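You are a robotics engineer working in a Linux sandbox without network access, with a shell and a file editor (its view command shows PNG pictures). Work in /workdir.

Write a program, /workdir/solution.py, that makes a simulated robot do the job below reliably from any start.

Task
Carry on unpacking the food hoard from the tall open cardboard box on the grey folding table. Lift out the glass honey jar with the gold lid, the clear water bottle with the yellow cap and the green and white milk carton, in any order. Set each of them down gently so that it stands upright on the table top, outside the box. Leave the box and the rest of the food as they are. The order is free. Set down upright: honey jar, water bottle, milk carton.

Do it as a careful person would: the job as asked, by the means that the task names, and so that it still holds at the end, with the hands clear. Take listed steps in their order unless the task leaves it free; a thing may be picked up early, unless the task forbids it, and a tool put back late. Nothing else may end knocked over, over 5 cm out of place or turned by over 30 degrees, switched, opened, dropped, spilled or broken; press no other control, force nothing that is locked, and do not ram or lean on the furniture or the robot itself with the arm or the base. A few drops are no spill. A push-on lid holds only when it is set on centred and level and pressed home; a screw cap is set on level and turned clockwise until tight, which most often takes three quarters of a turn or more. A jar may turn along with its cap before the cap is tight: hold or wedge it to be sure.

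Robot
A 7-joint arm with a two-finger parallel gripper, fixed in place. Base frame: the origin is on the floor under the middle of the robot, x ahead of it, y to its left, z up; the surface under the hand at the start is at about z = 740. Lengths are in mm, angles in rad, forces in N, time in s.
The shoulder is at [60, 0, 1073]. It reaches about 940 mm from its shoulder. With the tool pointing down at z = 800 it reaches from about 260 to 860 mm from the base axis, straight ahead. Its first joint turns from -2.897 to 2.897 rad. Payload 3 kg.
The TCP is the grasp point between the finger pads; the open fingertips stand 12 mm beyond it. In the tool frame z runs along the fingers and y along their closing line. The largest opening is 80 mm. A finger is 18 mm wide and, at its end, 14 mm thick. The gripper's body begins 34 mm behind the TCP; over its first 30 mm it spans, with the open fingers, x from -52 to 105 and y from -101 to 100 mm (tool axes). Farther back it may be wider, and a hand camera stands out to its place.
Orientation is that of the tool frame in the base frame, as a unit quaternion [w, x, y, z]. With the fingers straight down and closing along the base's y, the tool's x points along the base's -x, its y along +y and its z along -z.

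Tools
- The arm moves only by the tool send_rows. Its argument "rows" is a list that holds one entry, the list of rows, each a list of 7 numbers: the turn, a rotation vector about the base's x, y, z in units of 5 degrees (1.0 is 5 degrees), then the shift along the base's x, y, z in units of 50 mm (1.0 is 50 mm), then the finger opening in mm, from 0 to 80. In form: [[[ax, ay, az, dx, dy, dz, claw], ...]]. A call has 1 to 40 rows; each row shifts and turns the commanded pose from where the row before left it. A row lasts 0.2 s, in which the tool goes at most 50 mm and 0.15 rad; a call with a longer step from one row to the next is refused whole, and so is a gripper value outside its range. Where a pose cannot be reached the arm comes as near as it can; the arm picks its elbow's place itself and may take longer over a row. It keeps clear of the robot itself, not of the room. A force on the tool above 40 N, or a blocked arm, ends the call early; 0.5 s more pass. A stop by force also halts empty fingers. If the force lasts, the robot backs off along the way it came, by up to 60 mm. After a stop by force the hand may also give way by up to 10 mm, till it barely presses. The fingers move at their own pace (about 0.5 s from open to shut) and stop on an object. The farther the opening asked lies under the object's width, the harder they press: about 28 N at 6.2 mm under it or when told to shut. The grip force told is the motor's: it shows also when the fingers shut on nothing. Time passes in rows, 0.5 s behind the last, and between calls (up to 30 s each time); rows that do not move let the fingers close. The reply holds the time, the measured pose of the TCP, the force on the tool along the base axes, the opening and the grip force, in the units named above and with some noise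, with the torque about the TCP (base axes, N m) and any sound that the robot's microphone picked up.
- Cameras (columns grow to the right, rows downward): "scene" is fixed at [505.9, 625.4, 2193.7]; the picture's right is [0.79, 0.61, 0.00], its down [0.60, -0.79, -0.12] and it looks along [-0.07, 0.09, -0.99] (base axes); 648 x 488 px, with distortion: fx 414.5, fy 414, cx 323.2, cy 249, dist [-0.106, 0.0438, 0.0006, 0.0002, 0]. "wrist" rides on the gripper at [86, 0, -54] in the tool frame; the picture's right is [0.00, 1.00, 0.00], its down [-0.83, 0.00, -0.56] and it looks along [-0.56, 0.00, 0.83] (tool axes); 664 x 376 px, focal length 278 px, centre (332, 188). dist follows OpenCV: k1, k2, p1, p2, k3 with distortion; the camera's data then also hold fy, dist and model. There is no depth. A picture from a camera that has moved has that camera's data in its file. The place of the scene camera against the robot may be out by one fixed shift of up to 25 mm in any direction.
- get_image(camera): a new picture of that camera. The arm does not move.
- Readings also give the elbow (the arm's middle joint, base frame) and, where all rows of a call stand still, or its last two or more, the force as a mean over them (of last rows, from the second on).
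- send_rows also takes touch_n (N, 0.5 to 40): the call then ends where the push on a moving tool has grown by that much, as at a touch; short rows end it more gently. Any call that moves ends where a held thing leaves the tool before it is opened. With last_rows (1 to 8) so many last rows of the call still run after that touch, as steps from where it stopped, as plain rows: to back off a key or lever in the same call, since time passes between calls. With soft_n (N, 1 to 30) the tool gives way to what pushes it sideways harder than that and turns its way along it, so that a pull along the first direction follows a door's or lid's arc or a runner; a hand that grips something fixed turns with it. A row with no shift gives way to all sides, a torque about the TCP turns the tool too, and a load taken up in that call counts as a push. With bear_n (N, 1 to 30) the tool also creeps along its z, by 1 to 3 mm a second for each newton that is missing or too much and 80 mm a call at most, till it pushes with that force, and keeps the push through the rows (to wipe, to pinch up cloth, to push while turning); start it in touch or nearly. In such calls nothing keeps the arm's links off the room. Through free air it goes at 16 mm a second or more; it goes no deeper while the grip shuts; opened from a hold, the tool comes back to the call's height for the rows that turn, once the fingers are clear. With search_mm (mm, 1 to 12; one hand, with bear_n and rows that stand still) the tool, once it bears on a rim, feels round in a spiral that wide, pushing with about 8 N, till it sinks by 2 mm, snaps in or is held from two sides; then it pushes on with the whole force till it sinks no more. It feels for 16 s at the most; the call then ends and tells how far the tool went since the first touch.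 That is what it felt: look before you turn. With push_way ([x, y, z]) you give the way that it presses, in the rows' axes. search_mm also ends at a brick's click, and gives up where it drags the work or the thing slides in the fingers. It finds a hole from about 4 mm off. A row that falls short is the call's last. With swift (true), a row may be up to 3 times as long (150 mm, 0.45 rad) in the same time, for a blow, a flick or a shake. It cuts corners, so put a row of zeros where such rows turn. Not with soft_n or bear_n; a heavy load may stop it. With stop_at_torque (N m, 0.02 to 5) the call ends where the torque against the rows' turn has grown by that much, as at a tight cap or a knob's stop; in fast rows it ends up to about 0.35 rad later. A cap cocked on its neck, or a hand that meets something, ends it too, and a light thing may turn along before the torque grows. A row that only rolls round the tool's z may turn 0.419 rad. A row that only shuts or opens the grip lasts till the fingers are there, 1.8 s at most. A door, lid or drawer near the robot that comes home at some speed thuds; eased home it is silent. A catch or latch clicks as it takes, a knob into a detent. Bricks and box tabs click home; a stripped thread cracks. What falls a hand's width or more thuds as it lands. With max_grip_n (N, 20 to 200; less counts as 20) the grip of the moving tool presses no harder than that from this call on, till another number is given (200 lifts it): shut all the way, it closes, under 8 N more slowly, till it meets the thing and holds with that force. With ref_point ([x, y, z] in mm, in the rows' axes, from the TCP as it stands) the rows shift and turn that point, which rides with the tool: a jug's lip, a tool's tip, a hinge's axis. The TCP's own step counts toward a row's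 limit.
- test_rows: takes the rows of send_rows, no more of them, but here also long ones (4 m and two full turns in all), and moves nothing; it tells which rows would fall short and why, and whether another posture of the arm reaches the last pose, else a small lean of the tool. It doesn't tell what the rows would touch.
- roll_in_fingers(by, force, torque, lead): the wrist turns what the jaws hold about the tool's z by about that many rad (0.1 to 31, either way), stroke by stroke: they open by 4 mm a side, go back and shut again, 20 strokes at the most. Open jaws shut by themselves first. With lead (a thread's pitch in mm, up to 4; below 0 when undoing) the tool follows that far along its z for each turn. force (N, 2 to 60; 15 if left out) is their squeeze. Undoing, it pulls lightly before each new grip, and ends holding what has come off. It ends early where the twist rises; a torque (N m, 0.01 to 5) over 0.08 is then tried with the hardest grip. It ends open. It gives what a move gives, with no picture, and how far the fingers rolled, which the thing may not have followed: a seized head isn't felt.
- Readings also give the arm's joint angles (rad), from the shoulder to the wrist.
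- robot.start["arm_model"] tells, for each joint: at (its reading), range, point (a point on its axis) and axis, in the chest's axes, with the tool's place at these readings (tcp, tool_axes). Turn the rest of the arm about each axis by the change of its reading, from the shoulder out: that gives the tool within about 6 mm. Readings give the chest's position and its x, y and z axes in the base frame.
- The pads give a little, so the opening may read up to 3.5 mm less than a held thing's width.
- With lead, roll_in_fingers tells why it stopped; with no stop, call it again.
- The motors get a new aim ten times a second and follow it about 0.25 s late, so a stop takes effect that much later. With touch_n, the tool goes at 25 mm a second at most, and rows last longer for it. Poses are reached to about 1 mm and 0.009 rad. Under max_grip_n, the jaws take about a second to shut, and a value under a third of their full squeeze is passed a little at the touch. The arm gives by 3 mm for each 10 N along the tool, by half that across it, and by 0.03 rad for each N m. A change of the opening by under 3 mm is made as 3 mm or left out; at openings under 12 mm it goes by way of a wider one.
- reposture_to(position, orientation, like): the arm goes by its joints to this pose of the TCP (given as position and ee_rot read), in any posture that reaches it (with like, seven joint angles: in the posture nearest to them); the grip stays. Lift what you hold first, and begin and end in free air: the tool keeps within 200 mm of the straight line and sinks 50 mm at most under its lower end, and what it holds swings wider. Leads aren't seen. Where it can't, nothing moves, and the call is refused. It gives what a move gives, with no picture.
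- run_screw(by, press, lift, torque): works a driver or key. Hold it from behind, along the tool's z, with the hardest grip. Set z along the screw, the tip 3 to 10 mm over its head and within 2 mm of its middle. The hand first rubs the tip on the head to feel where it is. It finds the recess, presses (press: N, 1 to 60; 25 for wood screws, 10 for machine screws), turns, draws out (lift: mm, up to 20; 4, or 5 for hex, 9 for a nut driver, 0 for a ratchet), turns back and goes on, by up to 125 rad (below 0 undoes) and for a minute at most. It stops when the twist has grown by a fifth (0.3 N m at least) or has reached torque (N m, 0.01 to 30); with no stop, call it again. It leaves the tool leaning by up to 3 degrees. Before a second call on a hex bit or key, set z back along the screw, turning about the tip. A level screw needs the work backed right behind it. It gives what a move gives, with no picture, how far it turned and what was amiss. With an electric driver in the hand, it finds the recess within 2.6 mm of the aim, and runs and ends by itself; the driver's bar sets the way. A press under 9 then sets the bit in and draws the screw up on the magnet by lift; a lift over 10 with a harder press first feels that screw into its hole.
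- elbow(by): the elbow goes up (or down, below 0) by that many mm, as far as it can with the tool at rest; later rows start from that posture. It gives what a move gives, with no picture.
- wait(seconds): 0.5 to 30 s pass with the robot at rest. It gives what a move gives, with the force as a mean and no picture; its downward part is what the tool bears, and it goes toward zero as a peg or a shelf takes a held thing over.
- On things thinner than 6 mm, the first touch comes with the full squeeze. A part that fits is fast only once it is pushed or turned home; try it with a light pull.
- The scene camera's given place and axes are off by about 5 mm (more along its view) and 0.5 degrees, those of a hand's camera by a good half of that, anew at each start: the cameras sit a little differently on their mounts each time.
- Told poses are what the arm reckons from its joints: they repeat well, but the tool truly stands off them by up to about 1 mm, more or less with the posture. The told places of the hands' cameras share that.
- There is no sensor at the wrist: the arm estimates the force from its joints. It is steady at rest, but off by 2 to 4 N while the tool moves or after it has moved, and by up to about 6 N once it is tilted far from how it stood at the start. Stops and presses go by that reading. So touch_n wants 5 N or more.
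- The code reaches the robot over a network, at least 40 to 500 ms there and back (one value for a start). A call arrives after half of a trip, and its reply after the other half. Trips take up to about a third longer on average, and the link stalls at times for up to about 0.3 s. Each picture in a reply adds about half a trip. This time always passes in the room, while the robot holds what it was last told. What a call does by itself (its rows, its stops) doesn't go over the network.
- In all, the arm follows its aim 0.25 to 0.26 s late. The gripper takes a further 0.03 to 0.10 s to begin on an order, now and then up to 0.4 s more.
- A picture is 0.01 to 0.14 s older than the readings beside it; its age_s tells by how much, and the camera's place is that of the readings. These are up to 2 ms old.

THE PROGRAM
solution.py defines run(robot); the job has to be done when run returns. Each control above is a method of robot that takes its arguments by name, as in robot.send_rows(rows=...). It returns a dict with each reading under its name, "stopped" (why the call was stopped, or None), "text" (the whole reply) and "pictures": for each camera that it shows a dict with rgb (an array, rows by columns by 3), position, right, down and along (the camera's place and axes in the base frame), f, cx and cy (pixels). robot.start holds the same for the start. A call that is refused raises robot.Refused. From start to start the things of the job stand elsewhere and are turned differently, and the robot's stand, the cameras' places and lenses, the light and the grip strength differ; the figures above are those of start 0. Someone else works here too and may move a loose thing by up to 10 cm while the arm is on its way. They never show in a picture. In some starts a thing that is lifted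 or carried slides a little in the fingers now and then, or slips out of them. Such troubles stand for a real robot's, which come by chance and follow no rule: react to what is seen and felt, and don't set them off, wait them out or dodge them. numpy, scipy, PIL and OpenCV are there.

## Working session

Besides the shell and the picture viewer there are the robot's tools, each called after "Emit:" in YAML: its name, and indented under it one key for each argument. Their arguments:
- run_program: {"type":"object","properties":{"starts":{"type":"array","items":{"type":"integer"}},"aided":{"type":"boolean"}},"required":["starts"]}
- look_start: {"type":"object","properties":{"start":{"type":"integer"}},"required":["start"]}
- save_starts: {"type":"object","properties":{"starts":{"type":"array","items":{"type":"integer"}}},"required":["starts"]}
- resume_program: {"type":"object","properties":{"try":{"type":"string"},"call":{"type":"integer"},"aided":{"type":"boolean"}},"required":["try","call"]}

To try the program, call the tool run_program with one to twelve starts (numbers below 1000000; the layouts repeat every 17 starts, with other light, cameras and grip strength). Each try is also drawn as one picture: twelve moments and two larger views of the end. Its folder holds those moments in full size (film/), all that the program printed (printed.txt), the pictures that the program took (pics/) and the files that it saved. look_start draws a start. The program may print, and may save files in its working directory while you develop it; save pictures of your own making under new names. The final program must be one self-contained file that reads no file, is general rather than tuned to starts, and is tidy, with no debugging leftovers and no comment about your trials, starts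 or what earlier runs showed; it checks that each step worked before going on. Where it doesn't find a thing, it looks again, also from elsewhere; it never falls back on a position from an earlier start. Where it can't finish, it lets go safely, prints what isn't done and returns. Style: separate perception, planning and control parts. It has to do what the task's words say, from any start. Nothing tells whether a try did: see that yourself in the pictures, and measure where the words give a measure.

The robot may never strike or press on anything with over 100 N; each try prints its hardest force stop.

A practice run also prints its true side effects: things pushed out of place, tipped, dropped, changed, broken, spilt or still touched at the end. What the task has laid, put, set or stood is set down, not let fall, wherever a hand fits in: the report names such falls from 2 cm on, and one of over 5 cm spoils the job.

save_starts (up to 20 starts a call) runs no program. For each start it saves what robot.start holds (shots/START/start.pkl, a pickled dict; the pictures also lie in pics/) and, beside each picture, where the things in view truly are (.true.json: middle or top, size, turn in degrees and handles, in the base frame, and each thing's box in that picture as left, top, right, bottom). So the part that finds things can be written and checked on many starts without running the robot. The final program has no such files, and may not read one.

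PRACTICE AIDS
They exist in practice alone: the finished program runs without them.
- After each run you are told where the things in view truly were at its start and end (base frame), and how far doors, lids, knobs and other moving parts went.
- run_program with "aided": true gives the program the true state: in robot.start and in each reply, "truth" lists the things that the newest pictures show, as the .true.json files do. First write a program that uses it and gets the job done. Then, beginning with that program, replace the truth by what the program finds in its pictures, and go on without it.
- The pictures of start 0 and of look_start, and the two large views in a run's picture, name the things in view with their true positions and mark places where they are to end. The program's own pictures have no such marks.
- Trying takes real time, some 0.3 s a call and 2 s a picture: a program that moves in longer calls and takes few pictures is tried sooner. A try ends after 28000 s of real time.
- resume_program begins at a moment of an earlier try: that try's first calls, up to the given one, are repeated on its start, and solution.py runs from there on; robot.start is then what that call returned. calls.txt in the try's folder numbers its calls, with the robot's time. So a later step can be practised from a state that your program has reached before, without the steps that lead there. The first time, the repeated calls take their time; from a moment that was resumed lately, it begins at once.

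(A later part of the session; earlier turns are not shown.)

```bash
cd /workdir; ls; ls dev dev/src; wc -l dev/src/*; cat dev/build.sh; cat dev/src/00_head.py
```

```text
dev
pics
runs
shots
solution.py
start0
dev:
aided_main.py
brief.sh
build.sh
cam.py
data.py
devtail.py
explib.py
replay.py
src
testplan.py
testsee.py
truthstub.py

dev/src:
00_head.py
10_see.py
20_plan.py
30_hand.py
40_main.py
  149 dev/src/00_head.py
  378 dev/src/10_see.py
  381 dev/src/20_plan.py
  104 dev/src/30_hand.py
  269 dev/src/40_main.py
 1281 total
#!/bin/bash
cd /workdir
cat dev/src/*.py > solution.py
[ "$1" = dev ] && cat dev/devtail.py >> solution.py
python -m py_compile solution.py && python -m pyflakes solution.py 2>/dev/null; wc -l solution.py; rm -rf __pycache__
"""Lift the honey jar, the water bottle and the milk carton out of the box and stand them on the table.

Lengths are in mm, angles in rad, forces in N; places are in the robot's base frame.
"""
import itertools
from dataclasses import dataclass, replace

import cv2
import numpy as np
from scipy import ndimage
from scipy.spatial.transform import Rotation

# ======================================================================================
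# The things
# ======================================================================================

TABLE_Z = 740.0
UP = np.array([0.0, 0.0, 1.0])


def heading_vector(angle):
    angle = np.asarray(angle, float)
    return np.stack([np.cos(angle), np.sin(angle), np.zeros_like(angle)], -1)


def wrap(angle, period=2 * np.pi):
    return (angle + period / 2) % period - period / 2


def prism(centre, yaw, half_length, half_width, radius, low, high):
    """An upright prism over a rectangle that is grown by a radius."""
    return [centre[0], centre[1], yaw, half_length, half_width, radius, low, high]


def clearance(centres, sizes, prisms):
    """Least distance between bodies and upright prisms, for each pose.

    centres is (poses, bodies, 3); sizes gives each body as an upright cylinder with a rounded skin:
    (radius, half height, skin).
    """
    least = np.full(len(centres), np.inf)
    for x, y, yaw, half_length, half_width, radius, low, high in prisms:
        dx, dy = centres[..., 0] - x, centres[..., 1] - y
        u = np.abs(dx * np.cos(yaw) + dy * np.sin(yaw)) - half_length
        v = np.abs(dy * np.cos(yaw) - dx * np.sin(yaw)) - half_width
        level = np.hypot(np.maximum(u, 0), np.maximum(v, 0)) + np.minimum(np.maximum(u, v), 0) - radius - sizes[:, 0]
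        upright = np.abs(centres[..., 2] - (low + high) / 2) - (high - low) / 2 - sizes[:, 1]
        gap = np.hypot(np.maximum(level, 0), np.maximum(upright, 0)) + np.minimum(np.maximum(level, upright), 0)
        least = np.minimum(least, (gap - sizes[:, 2]).min(1))
    return least


@dataclass(frozen=True)
class Kind:
    name: str
    height: float        # from the foot to the top of the lid or cap
    parts: tuple         # (half length, half width, radius, low, high) above the foot
    grip_width: float
    grip_depths: tuple   # deepest and shallowest place of the pads' middle under the top

    @property
    def is_round(self):
        return self.parts[0][0] == 0

    @property
    def radius(self):
        half_length, half_width, radius = self.parts[0][:3]
        return float(np.hypot(half_length, half_width)) + radius


JAR = Kind("honey jar", 100.0, ((0, 0, 35, 0, 72), (0, 0, 30, 72, 100)), 70.0, (31.0, 9.0))
BOTTLE = Kind("water bottle", 217.0, ((0, 0, 32, 0, 160), (0, 0, 23, 160, 183), (0, 0, 16, 183, 217)),
              31.0, (23.0, 9.0))
CARTON = Kind("milk carton", 207.0, ((45, 30.5, 0, 0, 190), (0, 0, 15, 190, 207)), 61.0, (34.0, 14.0))
KINDS = (JAR, BOTTLE, CARTON)


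@dataclass(frozen=True)
class Thing:
    kind: Kind
    top: np.ndarray      # middle of the top of its lid or cap
    yaw: float = 0.0     # heading of its long side

    @property
    def foot_z(self):
        return self.top[2] - self.kind.height

    def prisms(self):
        return [prism(self.top, self.yaw, a, b, r, self.foot_z + low, self.foot_z + high)
                for a, b, r, low, high in self.kind.parts]

    def gap_to(self, prisms):
        """Least distance between the thing's body and the prisms."""
        a, b, radius, low, high = self.kind.parts[0]
        outline = {(u * a, v * b) for u in np.linspace(-1, 1, 13) for v in np.linspace(-1, 1, 9) if max(abs(u), abs(v)) == 1}
        ahead, side = heading_vector(self.yaw), heading_vector(self.yaw + np.pi / 2)
        middle = self.top + ((low + high) / 2 - self.kind.height) * UP
        centres = np.array([middle + u * ahead + v * side for u, v in outline])
        return clearance(centres[None], np.tile([radius, (high - low) / 2, 0.0], (len(centres), 1)), prisms)[0]


@dataclass(frozen=True)
class Clutter:
    """Something on the table that is only to be kept clear of."""
    top: np.ndarray
    radius: float
    height: float

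    def prisms(self):
        return [prism(self.top, 0.0, 0, 0, self.radius, self.top[2] - self.height, self.top[2])]


@dataclass(frozen=True)
class Box:
    """The open box; its lid lies folded out flat, with the tuck flap standing up at its edge."""
    centre: np.ndarray   # middle of the opening, at the height of the rim
    lid_heading: float

    HEIGHT, HALF_WIDTH, HALF_LENGTH, LID_WIDTH, FLAP_HEIGHT, WALL = 290.0, 74.0, 156.0, 142.0, 36.0, 4.0

    def local(self, points):
        offset = np.asarray(points)[..., :2] - self.centre[:2]
        c, s = np.cos(self.lid_heading), np.sin(self.lid_heading)
        return offset[..., 0] * c + offset[..., 1] * s, offset[..., 1] * c - offset[..., 0] * s

    def holds(self, point):
        across, along = self.local(point)
        return abs(across) < self.HALF_WIDTH and abs(along) < self.HALF_LENGTH

    def corners(self, margin):
        """Corners of the box's body, grown by a margin."""
        out, side = heading_vector([self.lid_heading, self.lid_heading + np.pi / 2])
        return np.array([self.centre + u * (self.HALF_WIDTH + margin) * out + v * (self.HALF_LENGTH + margin) * side + z * UP
                         for u in (-1, 1) for v in (-1, 1) for z in (-self.HEIGHT, self.FLAP_HEIGHT)])

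    def prisms(self, padding=0.0):
        """The walls, thickened outward by a padding, the lid and the flaps."""
        w, n, rim = self.HALF_WIDTH, self.HALF_LENGTH, self.centre[2]
        t, floor = (self.WALL + padding) / 2, rim - self.HEIGHT
        inset = self.WALL - t
        slabs = [(w - inset, 0, t, n, floor, rim), (inset - w, 0, t, n, floor, rim),
                 (0, n - inset, w, t, floor, rim), (0, inset - n, w, t, floor, rim),
                 (w + self.LID_WIDTH / 2, 0, self.LID_WIDTH / 2, n + 6, rim - 8, rim),
                 (w + self.LID_WIDTH, 0, 8, n + 6, rim - 8, rim + self.FLAP_HEIGHT),
                 (-w - 17, 0, 17, 32, rim - 35, rim)]
        out, side = heading_vector(self.lid_heading), heading_vector(self.lid_heading + np.pi / 2)
        return [prism(self.centre + u * out + v * side, self.lid_heading, a, b, 0, low, high)
                for u, v, a, b, low, high in slabs]
```

```bash
cd /workdir; cat dev/src/10_see.py
```

```text
# ======================================================================================
# Perception
# ======================================================================================

def ramp(values, low, high):
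    return np.clip((values - low) / (high - low), 0.0, 1.0).astype(np.float32)


def white_balanced(rgb):
    """Scales the colours so that the bright, nearly grey surfaces (table, fingers) are grey."""
    rgb = rgb.astype(np.float32)
    high, low = rgb.max(2), rgb.min(2)
    grey = (high - low < 0.24 * high) & (high > 90) & (high < 250)
    if grey.mean() > 0.02:
        reference = np.median(rgb[grey] / rgb[grey].mean(1, keepdims=True), axis=0)
        rgb = np.minimum(rgb / reference, 255 / reference.max()).astype(np.float32)
    return rgb


class View:
    """One picture with its camera, and how much each pixel looks like the materials of the job."""

    def __init__(self, picture):
        self.position = np.array(picture["position"], float)
        self.axes = np.array([picture["right"], picture["down"], picture["along"]], float)
        self.focal = np.array([picture["f"], picture.get("fy", picture["f"])], float)
        self.middle = np.array([picture["cx"], picture["cy"]], float) - 0.5
        self.distortion = np.array(picture.get("dist", np.zeros(5)), float)
        self.rgb = cv2.GaussianBlur(white_balanced(picture["rgb"]), (0, 0), 0.7)
        self.seen = np.ones(self.rgb.shape[:2], np.float32)
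        red, green, blue = self.rgb.transpose(2, 0, 1)
        hue, saturation, value = cv2.cvtColor(self.rgb, cv2.COLOR_RGB2HSV).transpose(2, 0, 1)
        self.saturation, self.value = saturation, value
        self.yellowness = np.minimum(red, green) - blue - 0.8 * np.abs(red - green)
        self.greenness = green - np.maximum(red, blue) - np.maximum(red - blue, 0)
        self.yellow = ramp(self.yellowness / (value + 40), 0.07, 0.15)
        self.green = ramp(self.greenness / (value + 40), 0.08, 0.2)
        self.lime = ramp(hue, 60, 68) * ramp(hue, 112, 100) * ramp(saturation, 0.35, 0.45) * ramp(value, 15, 30)
        self.card = (ramp(hue, 10, 18) * ramp(hue, 46, 39) * ramp(saturation, 0.14, 0.24)
                     * ramp(saturation, 0.8, 0.68) * ramp(value, 12, 30))

    def project(self, points):
        """Pixels of points; those behind the camera or far off its view land outside the picture."""
        local = (np.asarray(points, float) - self.position) @ self.axes.T
        depth = np.maximum(local[..., 2], 1e-3)
        x, y = np.clip(local[..., 0] / depth, -2, 2), np.clip(local[..., 1] / depth, -2, 2)
        k1, k2, p1, p2, k3 = self.distortion
        r2 = np.minimum(x * x + y * y, 1.5)
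        scale = 1 + r2 * (k1 + r2 * (k2 + r2 * k3))
        bent = [x * scale + 2 * p1 * x * y + p2 * (r2 + 2 * x * x), y * scale + p1 * (r2 + 2 * y * y) + 2 * p2 * x * y]
        return np.stack(bent, -1) * self.focal + self.middle

    def hide(self, points):
        """Marks what lies behind a convex body as not seen."""
        cv2.fillConvexPoly(self.seen, cv2.convexHull(self.project(points).astype(np.int32)), 0.0)

    @staticmethod
    def sample(image, pixels):
        """Values of an image at a two-dimensional array of pixels; zero outside it."""
        return cv2.remap(image, pixels.astype(np.float32), None, cv2.INTER_LINEAR)


class WristCamera:
    """Makes views of the hand's pictures; where the fingers appear tells how the camera sits on its mount."""

    # Ends of the two seams between a finger's white shank and its dark pad: x, y beyond the pad's face, z.
    SEAMS = np.array([[(11.1, 8.0, 7.1), (11.1, 7.8, -6.1)], [(11.1, 6.2, -7.6), (11.1, -1.3, -15.3)]])
    FINGER = [(x, y, z) for x in (-15, 15) for y, z in ((-5, 17), (21, 17), (-5, -10), (24, -5), (2, -34), (42, -34))]
    MOST_SIGHTINGS = 7

    def __init__(self):
        self._offsets = []

    @staticmethod
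    def _on_fingers(points, side, position, rotation, opening):
        return position + rotation.apply((np.reshape(points, (-1, 3)) + [0, opening / 2, 0]) * [1, side, 1])

    def _offset(self, view, position, rotation, opening):
        """The shift of the camera (tool axes) that lays the seams on the edges in the picture."""
        seams = np.linspace(self.SEAMS[:, 0], self.SEAMS[:, 1], 10, axis=1)
        white, dark = [np.concatenate([self._on_fingers(seams + [0, beside, 0], side, position, rotation, opening)
                                       for side in (-1, 1)]) for beside in (0.5, -0.5)]
        shade, offset = np.log(view.value + 20), np.zeros(3)
        for step, count in ((1.0, 10), (0.25, 5)):
            trials = offset + step * np.array(list(itertools.product(range(-count, count + 1), repeat=3)))
            shifts = rotation.apply(trials)[:, None]
            contrast = view.sample(shade, view.project(white - shifts)) - view.sample(shade, view.project(dark - shifts))
            offset = trials[np.argmax(np.sqrt(np.maximum(contrast.reshape(-1, 4, 10).mean(2), 0)).sum(1))]
        return offset

    def calibrate(self, picture, position, rotation, opening):
        if len(self._offsets) < self.MOST_SIGHTINGS:
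            self._offsets.append(self._offset(View(picture), position, rotation, opening))

    def view(self, picture, position, rotation, opening):
        view = View(picture)
        view.position += rotation.apply(np.median(self._offsets, axis=0))
        for side in (-1, 1):
            view.hide(self._on_fingers(self.FINGER, side, position, rotation, opening))
        return view


class Grid:
    """A level square of cells around a point."""

    def __init__(self, centre, half_size, cell):
        self.cell = cell
        steps = np.arange(-half_size, half_size + cell / 2, cell)
        self.xy = np.stack(np.meshgrid(centre[0] + steps, centre[1] + steps), -1)

    def at(self, z):
        return np.dstack([self.xy, np.full(self.xy.shape[:2], float(z))])

    def offsets(self, half_size):
        """Offsets in x and y of a filter's cells from its middle."""
        steps = self.cell * np.arange(-int(half_size / self.cell), int(half_size / self.cell) + 1)
        return np.meshgrid(steps, steps)


def mean_under(image, seen, region):
    """Mean of the seen part of an image under a region laid on each cell, and the share that is seen."""
    kernel = (region / region.sum()).astype(np.float32)
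    share = cv2.filter2D(seen, -1, kernel, borderType=cv2.BORDER_CONSTANT)
    return cv2.filter2D(image * seen, -1, kernel, borderType=cv2.BORDER_CONSTANT) / np.maximum(share, 0.05), share


def robust_fit(misfit, parameters, guess, stiffness, scale):
    """Gauss-Newton steps in which misfits far beyond the scale count little."""
    for _ in range(5):
        errors = misfit(parameters)
        slopes = np.column_stack([(misfit(parameters + 0.1 * step) - errors) / 0.1 for step in np.eye(len(parameters))])
        weighted = slopes.T / (1 + (errors / scale) ** 2)
        parameters = parameters - np.linalg.solve(weighted @ slopes + np.diag(stiffness ** 2),
                                                  weighted @ errors + stiffness ** 2 * (parameters - guess))
    return parameters


def fit_outline(outline, guess, views, material, searches, stiffness):
    """Fits a model's outline to the places where a material ends.

    outline(parameters, view) gives points and their outward directions; searches are the distances
    (mm) within which an edge is sought, round by round; stiffness ties each parameter to its guess.
    Returns the parameters and the share of the outline in sight that lies on an edge.
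    """
    parameters, support = np.array(guess, float), 0.0
    for search in searches:
        edges = [find_edges(*outline(parameters, view), view, material(view), search) for view in views]
        if sum(len(edge[0]) for edge in edges) < 12:
            return parameters, 0.0

        def misfit(trial, start=parameters, edges=edges):
            return np.concatenate([np.sum((view.project(outline(trial, view, start)[0][index]) - pixels) * normals, 1)
                                   for view, (index, pixels, normals, _) in zip(views, edges)])

        parameters = robust_fit(misfit, parameters, guess, stiffness, 0.25 * search + 0.3)
        support = np.sum(np.abs(misfit(parameters)) < 1.5) / sum(edge[3] for edge in edges)
    return parameters, support


def find_edges(points, outward, view, material, search):
    """Where the material falls off most steeply near each point of an outline."""
    pixels = view.project(points)
    across = view.project(points + np.cross(UP, outward)) - pixels
    normals = np.stack([across[:, 1], -across[:, 0]], 1) / np.maximum(np.linalg.norm(across, axis=1, keepdims=True), 1e-6)
    normals *= np.sign(np.sum(normals * (view.project(points + outward) - pixels), 1, keepdims=True))
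    reach = max(search * view.focal[0] / np.linalg.norm(points.mean(0) - view.position), 2.0)
    steps = np.arange(-np.ceil(reach) - 1, np.ceil(reach) + 1.1, 0.25)
    lines = pixels[:, None] + steps[:, None] * normals[:, None]
    profile = View.sample(material, lines)
    fall = profile[:, :-8] - profile[:, 8:]
    best = np.argmax(fall * (1 - 0.3 * (steps[4:-4] / reach) ** 2), 1)
    strength = fall[np.arange(len(fall)), best]
    in_sight = View.sample(view.seen, lines).min(1) > 0.99
    index = np.flatnonzero(in_sight & (strength > 7) & (best > 0) & (best < fall.shape[1] - 1))
    return index, lines[index, best[index] + 4], normals[index], int(in_sight.sum())


def rectangle_outline(half_length, half_width, count):
    """Points on a rectangle's four sides and their outward directions, as (along, across) pairs."""
    run = np.linspace(-0.88, 0.88, count)
    ones = np.ones(count)
    points = np.concatenate([np.column_stack(pair) for pair in ((ones, run), (-ones, run), (run, ones), (run, -ones))])
    return points * [half_length, half_width], np.trunc(points)


class CapFinder:
    """Finds a thing by its round yellow or gold top."""

    def __init__(self, kind, radius, depth, height):
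        self.kind, self.radius, self.height = kind, radius, height
        self.depth = depth                                 # of the rounded upper edge, under the top
        self.inside, self.outside = (0.45 * radius, radius - 1.0), (radius + 3.0, radius + 11.0)

    @staticmethod
    def colour(view):
        return view.yellow

    def _outline(self, top, view, frozen=None):
        outward = heading_vector(np.linspace(0, 2 * np.pi, 48, endpoint=False))
        faces_camera = outward @ (view.position - (top if frozen is None else frozen)) > self.radius
        return top + self.radius * outward - (self.depth + self.height * faces_camera[:, None]) * UP, outward

    def refine(self, thing, views, searches=(6.0, 3.0, 1.5), z_stiffness=0.05):
        top, support = fit_outline(self._outline, thing.top, views, lambda view: view.yellowness, searches,
                                   np.array([0.01, 0.01, z_stiffness]))
        return replace(thing, top=top), support

    def guess(self, face, views):
        return Thing(self.kind, face + self.depth * UP)


class CartonFinder:
    """Finds the carton by its green top face."""

    kind = CARTON
    half_length, half_width, depth = 45.8, 29.1, 15.0
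    inside, outside = (20.0, 30.0), (56.0, 68.0)

    @staticmethod
    def colour(view):
        return view.green

    def _outline(self, parameters, view, frozen=None):
        points, outward = rectangle_outline(self.half_length, self.half_width, 14)
        plane = heading_vector([parameters[3] / 50, parameters[3] / 50 + np.pi / 2])
        return parameters[:3] + points @ plane, outward @ plane

    def refine(self, thing, views, searches=(8.0, 4.0, 2.0, 1.5), z_stiffness=0.05):
        guess = np.append(thing.top - self.depth * UP, thing.yaw * 50)
        fitted, support = fit_outline(self._outline, guess, views, lambda view: view.greenness, searches,
                                      np.array([0.01, 0.01, z_stiffness, 0.01]))
        return replace(thing, top=fitted[:3] + self.depth * UP, yaw=fitted[3] / 50), support

    def guess(self, face, views):
        def contrast(yaw):
            total = 0.0
            for view in views:
                points, outward = self._outline(np.append(face, yaw * 50), view)
                colour = View.sample(view.green, view.project([points - 5 * outward, points + 7 * outward]))
                total += np.sum(colour[0] - colour[1])
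            return total
        return Thing(CARTON, face + self.depth * UP, max(np.radians(np.arange(0, 180, 5)), key=contrast))


FINDERS = {JAR: CapFinder(JAR, 28.0, 1.1, 16.0), BOTTLE: CapFinder(BOTTLE, 15.0, 1.1, 18.0), CARTON: CartonFinder()}
LEAST_SUPPORT = 0.5


def find_thing(kind, views, grid, tops):
    """Seeks a thing with its top at one of some heights over a grid; returns it or None."""
    finder = FINDERS[kind]
    distance = np.hypot(*grid.offsets(finder.outside[1]))
    inside, outside = [((distance >= low) & (distance <= high)) for low, high in (finder.inside, finder.outside)]
    best, face = 0.0, None
    for top in tops:
        points = grid.at(top - finder.depth)
        total = weight = 0.0
        for view in views:
            pixels = view.project(points)
            colour, seen = View.sample(finder.colour(view), pixels), View.sample(view.seen, pixels)
            within, share = mean_under(colour, seen, inside)
            total = total + share * (within - mean_under(colour, seen, outside)[0])
            weight = weight + share
        score = total / np.maximum(weight, min(len(views), 1.6))
        if score.max() > best:
            best, face = score.max(), points.reshape(-1, 3)[np.argmax(score)]
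    if best < 0.35:
        return None
    thing, support = finder.refine(finder.guess(face, views), views)
    return thing if support > LEAST_SUPPORT else None


def match_box(view, grid):
    """The box that best explains the cardboard in one view, and how well (0 to 1)."""
    points = grid.at(TABLE_Z + Box.HEIGHT)
    pixels = view.project(points)
    card, seen = View.sample(view.card, pixels), View.sample(view.seen, pixels)
    lit = np.percentile(view.value[view.card > 0.8], 75) if (view.card > 0.8).any() else 255.0
    value = View.sample(view.value, pixels) / lit
    lid = card * ramp(value, 0.45, 0.7)
    goods = View.sample(np.maximum(view.yellow, view.green), pixels)
    hollow = np.maximum(card * ramp(value, 0.75, 0.5), goods)
    x, y = grid.offsets(290.0)
    best, box = -1.0, None
    for heading in np.radians(np.arange(0, 360, 6)):
        across, along = Box(np.zeros(3), heading).local(np.dstack([x, y]))
        off = np.maximum(np.abs(along) - Box.HALF_LENGTH, np.abs(across - Box.LID_WIDTH / 2) - Box.HALF_WIDTH - Box.LID_WIDTH / 2)
        on_lid, lid_share = mean_under(lid, seen, (off < 0) & (across > Box.HALF_WIDTH))
        within, share = mean_under(hollow - lid, seen, (off < 0) & (across < Box.HALF_WIDTH))
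        around = mean_under(card, seen, (off > 3) & (off < 40))[0]
        score = (on_lid + within - around) / 1.7 * ramp(np.minimum(share, lid_share), 0.2, 0.7)
        if score.max() > best:
            best, box = score.max(), Box(points.reshape(-1, 3)[np.argmax(score)], heading)
    return box, best


def refine_box(box, views):
    """Fits the outer edge of the box's rim in views from over its opening; None if it is not there."""
    points, outward = rectangle_outline(Box.HALF_WIDTH, Box.HALF_LENGTH, 24)
    free = (outward[:, 0] < 1) & ((outward[:, 0] == 0) | (np.abs(points[:, 1]) > 45))
    points = points @ [[0.95, -0.03], [-0.025, 0.981]] + [0.0, 1.7]      # the card is warped inward at the rim

    def outline(parameters, view, frozen=None):
        plane = heading_vector([parameters[3] / 150, parameters[3] / 150 + np.pi / 2])
        return parameters[:3] + points[free] @ plane, outward[free] @ plane

    fitted, support = fit_outline(outline, np.append(box.centre, box.lid_heading * 150), views,
                                  lambda view: 60 * view.card, (16.0, 8.0, 4.0, 3.0), np.array([0.01, 0.01, 0.5, 0.01]))
    return Box(fitted[:3], fitted[3] / 150) if support > 0.35 else None


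def find_lamp(views, around):
    """Upright cylinders round the space that looks lime green in all the views that show it."""
    grid, heights = Grid(around, 900.0, 20.0), TABLE_Z + np.arange(20.0, 420.0, 25.0)
    limes = [cv2.dilate(view.lime, np.ones((13, 13))) for view in views]
    clutter = []
    for z in heights:
        pixels = [view.project(grid.at(z)) for view in views]
        seen = np.array([view.sample(view.seen, spots) > 0.9 for view, spots in zip(views, pixels)])
        lime = np.array([view.sample(image, spots) > 0.5 for view, image, spots in zip(views, limes, pixels)])
        parts, count = ndimage.label((seen.sum(0) > 1) & (lime | ~seen).all(0))
        for cells in (grid.xy[parts == label] for label in range(1, count + 1)):
            if len(cells) >= 12:
                centre, radius = cv2.minEnclosingCircle(cells.astype(np.float32))
                clutter.append(Clutter(np.array([*centre, z + 12.5]), radius, 25.0))
    return clutter


class TableMap:
    """How far each place on the table top is from its edge and from everything that is not bare table."""

    def __init__(self, views, around):
        self.grid = Grid(around, 1000.0, 5.0)
        self.room = np.max([self._room(view) for view in views], axis=0)

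    def _room(self, view):
        bare = View.sample(self._bare(view), view.project(self.grid.at(TABLE_Z))) > 0.9
        parts, _ = ndimage.label(bare)
        areas = np.bincount(parts.ravel()) * self.grid.cell ** 2
        return ndimage.distance_transform_edt(bare & (areas[parts] > 200.0 ** 2)) * self.grid.cell

    @staticmethod
    def _bare(view):
        """Smooth, grey, bright pixels, with the specks and stains among them."""
        grey = (view.saturation < 0.2) & (view.seen > 0)
        if not (grey & (view.value > 60)).any():
            return np.zeros_like(view.seen)
        grey &= view.value > 0.42 * np.percentile(view.value[grey & (view.value > 60)], 70)
        pixel_size = (view.position[2] - TABLE_Z) / view.focal[0]

        shade = np.log(cv2.GaussianBlur(view.value, (0, 0), 0.8) + 10)
        slope = np.hypot(cv2.Sobel(shade, -1, 1, 0), cv2.Sobel(shade, -1, 0, 1)) / 8
        flaws, count = ndimage.label(ndimage.binary_dilation((slope > 0.019) | ~grey))
        sizes = np.array([0] + [max(part.stop - part.start for part in flaw) for flaw in ndimage.find_objects(flaws)])
        coloured = np.bincount(flaws[(view.saturation > 0.25) | (view.seen == 0)], minlength=count + 1) > 0
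        harmless = (sizes * pixel_size < 90.0) & ~coloured
        harmless[0] = True

        # Red print on a pale ground is the lid of a white pack, whose own edges may be too faint to see.
        red, green, blue = view.rgb.transpose(2, 0, 1)
        redness = (red - green - np.maximum(green - blue, 0)) / (view.value + 40)
        pale = cv2.erode(((view.saturation < 0.35) & (view.value > 60)).astype(np.float32), np.ones((7, 7)))
        ink = pale * (redness - np.maximum(mean_under(redness, pale, np.ones((25, 25)))[0], 0) > 0.02)
        patch = int(30.0 / pixel_size) | 1
        ink = (ink > 0) & (cv2.blur(ink, (patch, patch)) > 0.06)
        printed = ndimage.distance_transform_edt(~ink) * pixel_size < 38.0 if ink.any() else ink
        return (harmless[flaws] & ~printed).astype(np.float32)

    def spots(self, least_room):
        """Places, a finger's width apart, that have this much room, and their room."""
        xy, room = self.grid.xy[::4, ::4], self.room[::4, ::4]
        return xy[room > least_room], room[room > least_room]

    def room_at(self, point):
        column, row = np.rint((point[:2] - self.grid.xy[0, 0]) / self.grid.cell).astype(int)
        return self.room[row, column]
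```

```bash
cd /workdir; cat dev/src/20_plan.py
```

```text
# ======================================================================================
# Planning
# ======================================================================================
# A pose is [x, y, z, heading, lean]: the TCP, the heading of the hand's camera side, and how far
# the fingers lean from straight down toward that heading. The closing line is always level.

PAD_MIDDLE, PAD_HALF = 3.0, 9.0      # the pads' middle beyond the TCP, and half their side
FULL_OPENING = 80.0
HOVER = 70.0                         # height above a grasp from which the hand comes down


def tool_axes(poses):
    """Rotation matrices (columns: the tool's x, y, z) of poses."""
    poses = np.asarray(poses, float)
    ahead, lean = heading_vector(poses[..., 3]), poses[..., 4:5]
    z = ahead * np.sin(lean) - UP * np.cos(lean)
    x = ahead * np.cos(lean) + UP * np.sin(lean)
    return np.stack([x, np.cross(z, x), z], -1)


def shifted(pose, shift):
    return np.concatenate([pose[:3] + shift, pose[3:]])


def poses_along(waypoints, step=20.0):
    """Poses at short intervals on the straight legs between waypoints."""
    poses = [np.asarray(waypoints[0], float)[None]]
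    for a, b in zip(waypoints, waypoints[1:]):
        length = max(np.linalg.norm(b[:3] - a[:3]), 150 * np.abs(b[3:] - a[3:]).max())
        poses.append(np.linspace(a, b, int(length / step) + 2)[1:])
    return np.concatenate(poses)


def lattice(xs, ys, zs, skin):
    return np.array([[x, y, z, skin] for x in xs for y in ys for z in zs], float)


class ArmModel:
    """Reach and bulk of the arm with its elbow up."""

    REACH_MARGIN, JOINT_MARGIN = 14.0, 0.12
    # Balls (x, y, z, radius) in the tool frame: the back of the hand, and its front in outline or in detail.
    HAND_BACK = np.concatenate([lattice((55, 72, 90), (0,), (-55,), 24), lattice((-42,), (-42,), (-128,), 36),
                                lattice((0,), (0,), (-120, -155, -195, -235), 54)])
    HAND_OUTLINE = np.concatenate([lattice((0,), (-52, 52), (0, -20), 19), lattice((-40,), (0,), (-65,), 36),
                                   lattice((0,), np.linspace(-78, 78, 7), (-62,), 34)])
    HAND_DETAIL = np.concatenate([lattice((-20, -7, 7, 20), np.linspace(-100, 100, 17), (-34,), 3),
                                  lattice((-26, 26), np.linspace(-100, 100, 11), (-55, -80), 3),
                                  lattice((-53, -36), (-30, 0, 30), (-44, -64, -86), 3)])
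    FINGER = ((12, 16), (3, 16), (-5, 17), (-23, 28))      # thickness along the tool's z
    # Balls (back along the forearm, to its left, radius) from the wrist on.
    FOREARM = np.array([(0, 0, 66), (60, 0, 64), (130, 0, 64), (200, 0, 66), (270, 0, 70), (340, 0, 80),
                        (0, 80, 58), (60, 85, 48), (130, 70, 46)], float)

    def __init__(self, start):
        model = start["arm_model"]
        points = np.array(model["point"]) + np.array(start["chest position"])
        tcp = np.array(model["tcp"]) + np.array(start["chest position"])
        self.shoulder, self.ranges = points[1], np.array(model["range"])
        self.upper = np.linalg.norm(points[3] - points[1])
        self.fore = np.linalg.norm(points[5] - points[3])
        self.fore_bend = np.arccos(np.dot(points[5] - points[3], model["axis"][4]) / self.fore)
        to_wrist, tool_z = points[5] - tcp, np.array(model["tool_axes"][2])
        self.tool_length = -np.dot(to_wrist, tool_z)
        self.wrist_offset = np.linalg.norm(to_wrist + self.tool_length * tool_z)

    def bearing(self, points):
        offset = np.asarray(points)[..., :2] - self.shoulder[:2]
        return np.arctan2(offset[..., 1], offset[..., 0])

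    def _posture(self, poses):
        """The wrist, the forearm's axis, the wrist's axis and whether the arm gets there."""
        axes = tool_axes(poses)
        z = axes[..., 2]
        hub = poses[:, :3] - self.tool_length * z
        outward = heading_vector(self.bearing(hub))
        outward -= z * np.sum(outward * z, 1, keepdims=True)
        outward /= np.linalg.norm(outward, axis=1, keepdims=True)
        wrist = hub - self.wrist_offset * outward
        span = wrist - self.shoulder
        distance = np.linalg.norm(span, axis=1)
        cosine = (self.fore ** 2 + distance ** 2 - self.upper ** 2) / (2 * self.fore * distance)
        rise = np.arcsin(span[:, 2] / distance) - np.arccos(np.clip(cosine, -1, 1)) - self.fore_bend
        forearm = heading_vector(self.bearing(wrist)) * np.cos(rise)[:, None] + UP * np.sin(rise)[:, None]
        bend = np.arctan2(np.sum(forearm * outward, 1), np.sum(forearm * z, 1))
        twist = -np.pi - (poses[:, 3] - self.bearing(hub))
        reached = ((distance < self.upper + self.fore - self.REACH_MARGIN) & (distance > 0.38 * (self.upper + self.fore))
                   & (bend > self.ranges[5, 0] + 2 * self.JOINT_MARGIN)
                   & (twist > self.ranges[6, 0] + self.JOINT_MARGIN) & (twist < self.ranges[6, 1] - self.JOINT_MARGIN))
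        return wrist, forearm, np.cross(outward, z), reached

    def reaches(self, poses):
        return self._posture(np.atleast_2d(poses))[3]

    def clearance(self, poses, prisms, opening=None):
        """Clearance of the whole arm, minus infinity where it does not reach; in detail if an opening is given."""
        poses = np.atleast_2d(poses)
        front = [self.HAND_OUTLINE] if opening is None else [self.HAND_DETAIL] + [
            lattice((-PAD_HALF, 0, PAD_HALF), side * (opening / 2 + np.linspace(0, thick, 6)), (z,), 0)
            for side in (-1, 1) for z, thick in self.FINGER]
        hand = np.concatenate([self.HAND_BACK, *front])
        wrist, forearm, left, reached = self._posture(poses)
        centres = np.concatenate([poses[:, None, :3] + hand[:, :3] @ tool_axes(poses).transpose(0, 2, 1),
                                  wrist[:, None] - self.FOREARM[:, :1] * forearm[:, None]
                                  + self.FOREARM[:, 1:2] * left[:, None]], axis=1)
        radii = np.concatenate([hand[:, 3], self.FOREARM[:, 2]])
        gaps = np.full(len(poses), -np.inf)
        if reached.any():
            gaps[reached] = clearance(centres[reached], np.column_stack([0 * radii, 0 * radii, radii]), prisms)
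        return gaps


class ViewPlanner:
    """Chooses poses from which the hand's camera looks straight down, and the ways between them."""

    CAMERA, CAMERA_LEAN = np.array([86.0, 0.0, -54.0]), np.radians(34.0)
    WORK_RING = (420.0, 900.0)      # distances from the shoulder at which things are set down
    VIEW_RADIUS, MOST_VIEWS = 260.0, 4

    def __init__(self, arm):
        self.arm = arm

    def pose_over(self, spot, height):
        """The pose with the camera over a spot, or as near to that as the arm reaches."""
        bearing = self.arm.bearing(spot)
        radii = np.arange(300.0, 1000.0, 10.0)
        cameras = [*self.arm.shoulder[:2], height] + radii[:, None] * heading_vector(bearing)
        poses = np.column_stack([cameras - tool_axes([0, 0, 0, bearing, self.CAMERA_LEAN]) @ self.CAMERA,
                                 np.tile([bearing, self.CAMERA_LEAN], (len(radii), 1))])
        miss = np.linalg.norm(cameras[:, :2] - spot[:2], axis=1)
        return poses[np.argmin(np.where(self.arm.reaches(poses), miss, np.inf))]

    def swing(self, start, goal, step):
        """Waypoints on an arc round the shoulder, at most a step of bearing apart."""
        ends = np.array([start, goal])
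        bearings = self.arm.bearing(ends)
        radii = np.linalg.norm(ends[:, :2] - self.arm.shoulder[:2], axis=1)
        count = int(abs(bearings[1] - bearings[0]) / step) + 2
        poses = np.linspace(start, goal, count)
        poses[:, :2] = self.arm.shoulder[:2] + (np.linspace(*radii, count)[:, None]
                                                * heading_vector(np.linspace(*bearings, count))[:, :2])
        return list(poses[1:])

    def table_spots(self, table):
        """A few spots from over which all the free table within reach is seen."""
        free = table.spots(45.0)[0]
        distance = np.linalg.norm(free - self.arm.shoulder[:2], axis=1)
        free = free[(distance > self.WORK_RING[0]) & (distance < self.WORK_RING[1])]
        covers = np.linalg.norm(free[:, None] - free, axis=2) < self.VIEW_RADIUS
        unseen, spots = np.ones(len(free), bool), []
        while unseen.sum() > 2 and len(spots) < self.MOST_VIEWS:
            group = unseen & covers[np.argmax(covers[:, unseen].sum(1))]
            spots.append(free[group].mean(0))
            unseen &= ~group
        return spots


@dataclass(frozen=True)
class Grasp:
    thing: Thing
    pose: np.ndarray
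    opening: float
    shortfall: float     # how much shallower than the best it holds the thing
    stops_at_rim: bool   # the box's rim keeps the fingers from going deeper

    @property
    def hang(self):
        """How far the thing's foot is under the TCP."""
        return self.pose[2] - self.thing.foot_z

    def carried_to(self, pose):
        """The thing when the hand has taken it to a pose."""
        turn = pose[3] - self.pose[3]
        offset = Rotation.from_rotvec(turn * UP).apply(self.thing.top - self.pose[:3])
        return replace(self.thing, top=pose[:3] + offset, yaw=self.thing.yaw + turn)

    def load_clearance(self, poses, prisms):
        kind = self.thing.kind
        half_length, half_width = kind.parts[0][:2]
        offsets = np.array([0.0] if kind.is_round else [-half_length / 2, half_length / 2])
        radius = kind.radius if kind.is_round else np.hypot(half_length / 2, half_width)
        middle = poses[:, :3] + (kind.height / 2 - self.hang) * UP
        centres = middle[:, None] + offsets[:, None] * heading_vector(poses[:, 3])[:, None]
        return clearance(centres, np.array([[radius, kind.height / 2, 0.0]] * len(offsets)), prisms)


@dataclass(frozen=True)
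class Transfer:
    grasp: Grasp
    route: list          # poses from the lifted pose to just above the place
    place: np.ndarray    # the pose at which the thing stands on the table
    merit: float


def obstacles(box, things):
    return box.prisms() + [part for thing in things for part in thing.prisms()]


class GraspPlanner:
    """Finds how a thing can be held and lifted straight up."""

    LEANS = np.radians(np.arange(0, 51, 5))
    OVERFLY = 35.0       # gap between a carried thing's foot and what it passes over
    EASING = 15.0        # a thing that is shifted by this much in all still stands on what bore it

    def __init__(self, arm):
        self.arm = arm
        self._packed_at = {}

    def _headings(self, thing):
        bearing = self.arm.bearing(thing.top)
        if thing.kind.is_round:
            return bearing + np.radians([0, -15, 15, -30, -60, -90, -120])
        nearest = bearing + wrap(thing.yaw - bearing, np.pi)
        return np.array([nearest, nearest - np.pi])

    def deepest(self, thing, heading, lean, box, others):
        """The deepest grasp with this heading and lean, or None."""
        kind = thing.kind
        finger = tool_axes([0, 0, 0, heading, lean])[:, 2]
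        depths = np.arange(kind.grip_depths[0], kind.grip_depths[1] - 0.1, -1.0)
        poses = np.array([[*(thing.top - depth * UP - PAD_MIDDLE * finger), heading, lean] for depth in depths])
        options = []
        for opening in sorted({min(FULL_OPENING, kind.grip_width + slack) for slack in (24, 11)}, reverse=True):
            clear_of_box = self.arm.clearance(poses, box.prisms(padding=20.0), opening) > 0.9
            clear_of_things = self.arm.clearance(poses, [p for t in (thing, *others) for p in t.prisms()], opening) > 0.9
            for first in np.flatnonzero(clear_of_box & clear_of_things)[:1]:
                at_rim = first > 0 and bool(clear_of_things[first - 1])
                options.append(Grasp(thing, poses[first], opening, depths[0] - depths[first], at_rim))
        return min(options, key=lambda grasp: grasp.shortfall + 2.5 * (grasp.opening < options[0].opening), default=None)

    def lifted(self, grasp, box):
        rise = box.centre[2] + self.OVERFLY - grasp.thing.foot_z if box.holds(grasp.thing.top) else 0.0
        return shifted(grasp.pose, max(rise, HOVER) * UP)

    def grasps(self, thing, box, others):
        """For each lean that serves, from the most upright hand on, the deepest grasp."""
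        prisms = obstacles(box, others)
        for lean in self.LEANS:
            best = None
            for heading in self._headings(thing):
                rough = Grasp(thing, np.array([*(thing.top - thing.kind.grip_depths[1] * UP), heading, lean]), 0, 0, False)
                if not self.arm.reaches(shifted(self.lifted(rough, box), -20 * UP))[0]:
                    continue
                grasp = self.deepest(thing, heading, lean, box, others)
                if grasp is None or (best is not None and grasp.shortfall > best.shortfall - 2.5):
                    continue
                lift = poses_along([grasp.pose, self.lifted(grasp, box)], 15.0)
                if self.arm.clearance(lift, prisms, grasp.opening).min() > 0:
                    best = grasp
                    if best.shortfall < 3:
                        break
            if best is not None:
                yield best

    def easing(self, grasp, box, others):
        """A short level shift away from the wall that makes room for a deeper grasp, or None."""
        if not grasp.stops_at_rim:
            return None
        thing, inward = grasp.thing, tool_axes(grasp.pose)[:, 1]
        inward = inward * np.sign(np.dot(inward, box.centre - thing.top))
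        origin = self._packed_at.setdefault(thing.kind, thing.top)
        shift = inward * (self.EASING - np.dot(thing.top - origin, inward))
        moved = replace(thing, top=thing.top + shift)
        if np.dot(shift, inward) < 2.0 or moved.gap_to(obstacles(box, others)) < 1.0:
            return None
        deeper = self.deepest(moved, grasp.pose[3], grasp.pose[4], box, others)
        return shift if deeper is not None and deeper.shortfall < grasp.shortfall - 5 else None


class TransferPlanner:
    """Chooses places on the table, routes to them, and the order of the things."""

    LEAST_GAP, AMPLE_GAP = 15.0, 55.0
    LAST_DROP = 38.0     # the last part of the way down is plumb

    def __init__(self, arm):
        self.arm = arm
        self.grasping = GraspPlanner(arm)

    def _gaps(self, grasp, poses, prisms):
        return np.minimum(self.arm.clearance(poses, prisms), grasp.load_clearance(poses, prisms))

    def above(self, places, height):
        """Poses at a height over the places, drawn in toward the robot as far as the reach demands."""
        poses = places.copy()
        poses[:, 2] = height
        for _ in range(8):
            poses[:, :3] -= 20.0 * ~self.arm.reaches(poses)[:, None] * heading_vector(self.arm.bearing(poses))
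        return poses

    def route(self, grasp, start, place, prisms):
        """Waypoints from the lifted pose to just above the place, or None."""
        above_all = max(part[7] for part in prisms) + self.grasping.OVERFLY + grasp.hang
        inward = -heading_vector(self.arm.bearing(start))
        for height in sorted({start[2], max(start[2], above_all)}):
            descent = [self.above(place[None], height)[0], shifted(place, self.LAST_DROP * UP)]
            for draw_in in (0.0, 50.0, 100.0):
                waypoints = [start, shifted(start, draw_in * inward + (height - start[2]) * UP), *descent]
                poses = poses_along(waypoints, 15.0)
                gaps = self._gaps(grasp, poses, prisms)
                over_box = np.linalg.norm(poses[:, :2] - start[:2], axis=1) < 200
                if np.isfinite(gaps[0]) and np.all(gaps > np.where(over_box, min(27.0, gaps[0] - 2), self.LEAST_GAP)):
                    return waypoints
        return None

    def _way_down(self, grasp, places, height, prisms):
        """The least gap on the way down to each place."""
        low, high = places + [0, 0, self.LAST_DROP, 0, 0], self.above(places, height)
        gaps = np.full(len(places), np.inf)
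        for poses in (places, high, low, (low + high) / 2, (3 * low + high) / 4, (low + 3 * high) / 4):
            keep = gaps > self.LEAST_GAP
            if keep.any():
                gaps[keep] = np.minimum(gaps[keep], self._gaps(grasp, poses[keep], prisms))
        return gaps

    def places(self, grasp, start, box, table):
        """Poses that stand the thing on free table, with the gaps that the table and the box leave there."""
        spots, room = table.spots(grasp.thing.kind.radius + self.LEAST_GAP)
        turns = (0.0, -np.pi / 2) if grasp.pose[4] < 0.1 else (0.0,)
        places = np.concatenate([np.column_stack([spots, np.full(len(spots), TABLE_Z + grasp.hang),
                                                  self.arm.bearing(spots) + turn, np.full(len(spots), grasp.pose[4])])
                                 for turn in turns])
        gaps = np.minimum(np.tile(room, len(turns)) - grasp.thing.kind.radius,
                          self._way_down(grasp, places, start[2], box.prisms()))
        return places[gaps > self.LEAST_GAP], gaps[gaps > self.LEAST_GAP]

    def transfers(self, grasp, start, places, gaps, box, others):
        """Transfers to places well apart from each other, the best first."""
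        on_table = [part for thing in others if not box.holds(thing.top) for part in thing.prisms()]
        if on_table and len(places):
            gaps = np.minimum(gaps, self._way_down(grasp, places, start[2], on_table))
        distance = np.linalg.norm(places[:, :2] - self.arm.shoulder[:2], axis=1)
        way = np.linalg.norm(places[:, :2] - start[:2], axis=1)
        merit = (np.minimum(gaps, self.AMPLE_GAP) - 0.02 * np.abs(distance - 740) - 0.015 * way - 12 * grasp.pose[4]
                 - 3 * np.abs(places[:, 3] - grasp.pose[3]))
        merit[gaps <= self.LEAST_GAP] = -np.inf
        for _ in range(12):
            if not np.isfinite(merit).any():
                return
            index = np.argmax(merit)
            route = self.route(grasp, start, places[index], obstacles(box, others))
            if route is not None:
                yield Transfer(grasp, route, places[index], merit[index])
            merit[np.linalg.norm(places[:, :2] - places[index, :2], axis=1) < (30 if route is None else 70)] = -np.inf

    def _options(self, thing, box, neighbours, table):
        """Grasps of a thing, each with its lifted pose, its places and a cost for holding it less deeply."""
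        options = []
        for grasp in itertools.islice(self.grasping.grasps(thing, box, neighbours), 0, 5, 2):
            start = self.grasping.lifted(grasp, box)
            cost = 2.0 if self.grasping.easing(grasp, box, neighbours) is not None else grasp.shortfall
            options.append((grasp, start, *self.places(grasp, start, box, table), cost))
        return options

    def sequence(self, waiting, box, standing, table):
        """Transfers for as many of the waiting things as can be had, with deep grasps and ample gaps."""
        known = {}

        def extend(waiting, placed, width):
            best, best_rank = [], (0, 0.0)
            for thing in waiting:
                rest = [other for other in waiting if other is not thing]
                key = (thing.kind, *(other.kind for other in rest))
                if key not in known:
                    known[key] = self._options(thing, box, rest + standing, table)
                found = [replace(transfer, merit=transfer.merit - 1.5 * cost)
                         for grasp, start, places, gaps, cost in known[key]
                         for transfer in itertools.islice(
                             self.transfers(grasp, start, places, gaps, box, rest + standing + placed), width)]
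                for transfer in sorted(found, key=lambda option: -option.merit)[:width + 1 if rest else 1]:
                    steps = [transfer] + extend(rest, placed + [transfer.grasp.carried_to(transfer.place)], 1)
                    merits = [step.merit for step in steps]
                    rank = (len(steps), sum(merits) + min(merits))
                    if rank > best_rank:
                        best, best_rank = steps, rank
            return best

        return extend(list(waiting), [], 3)
```

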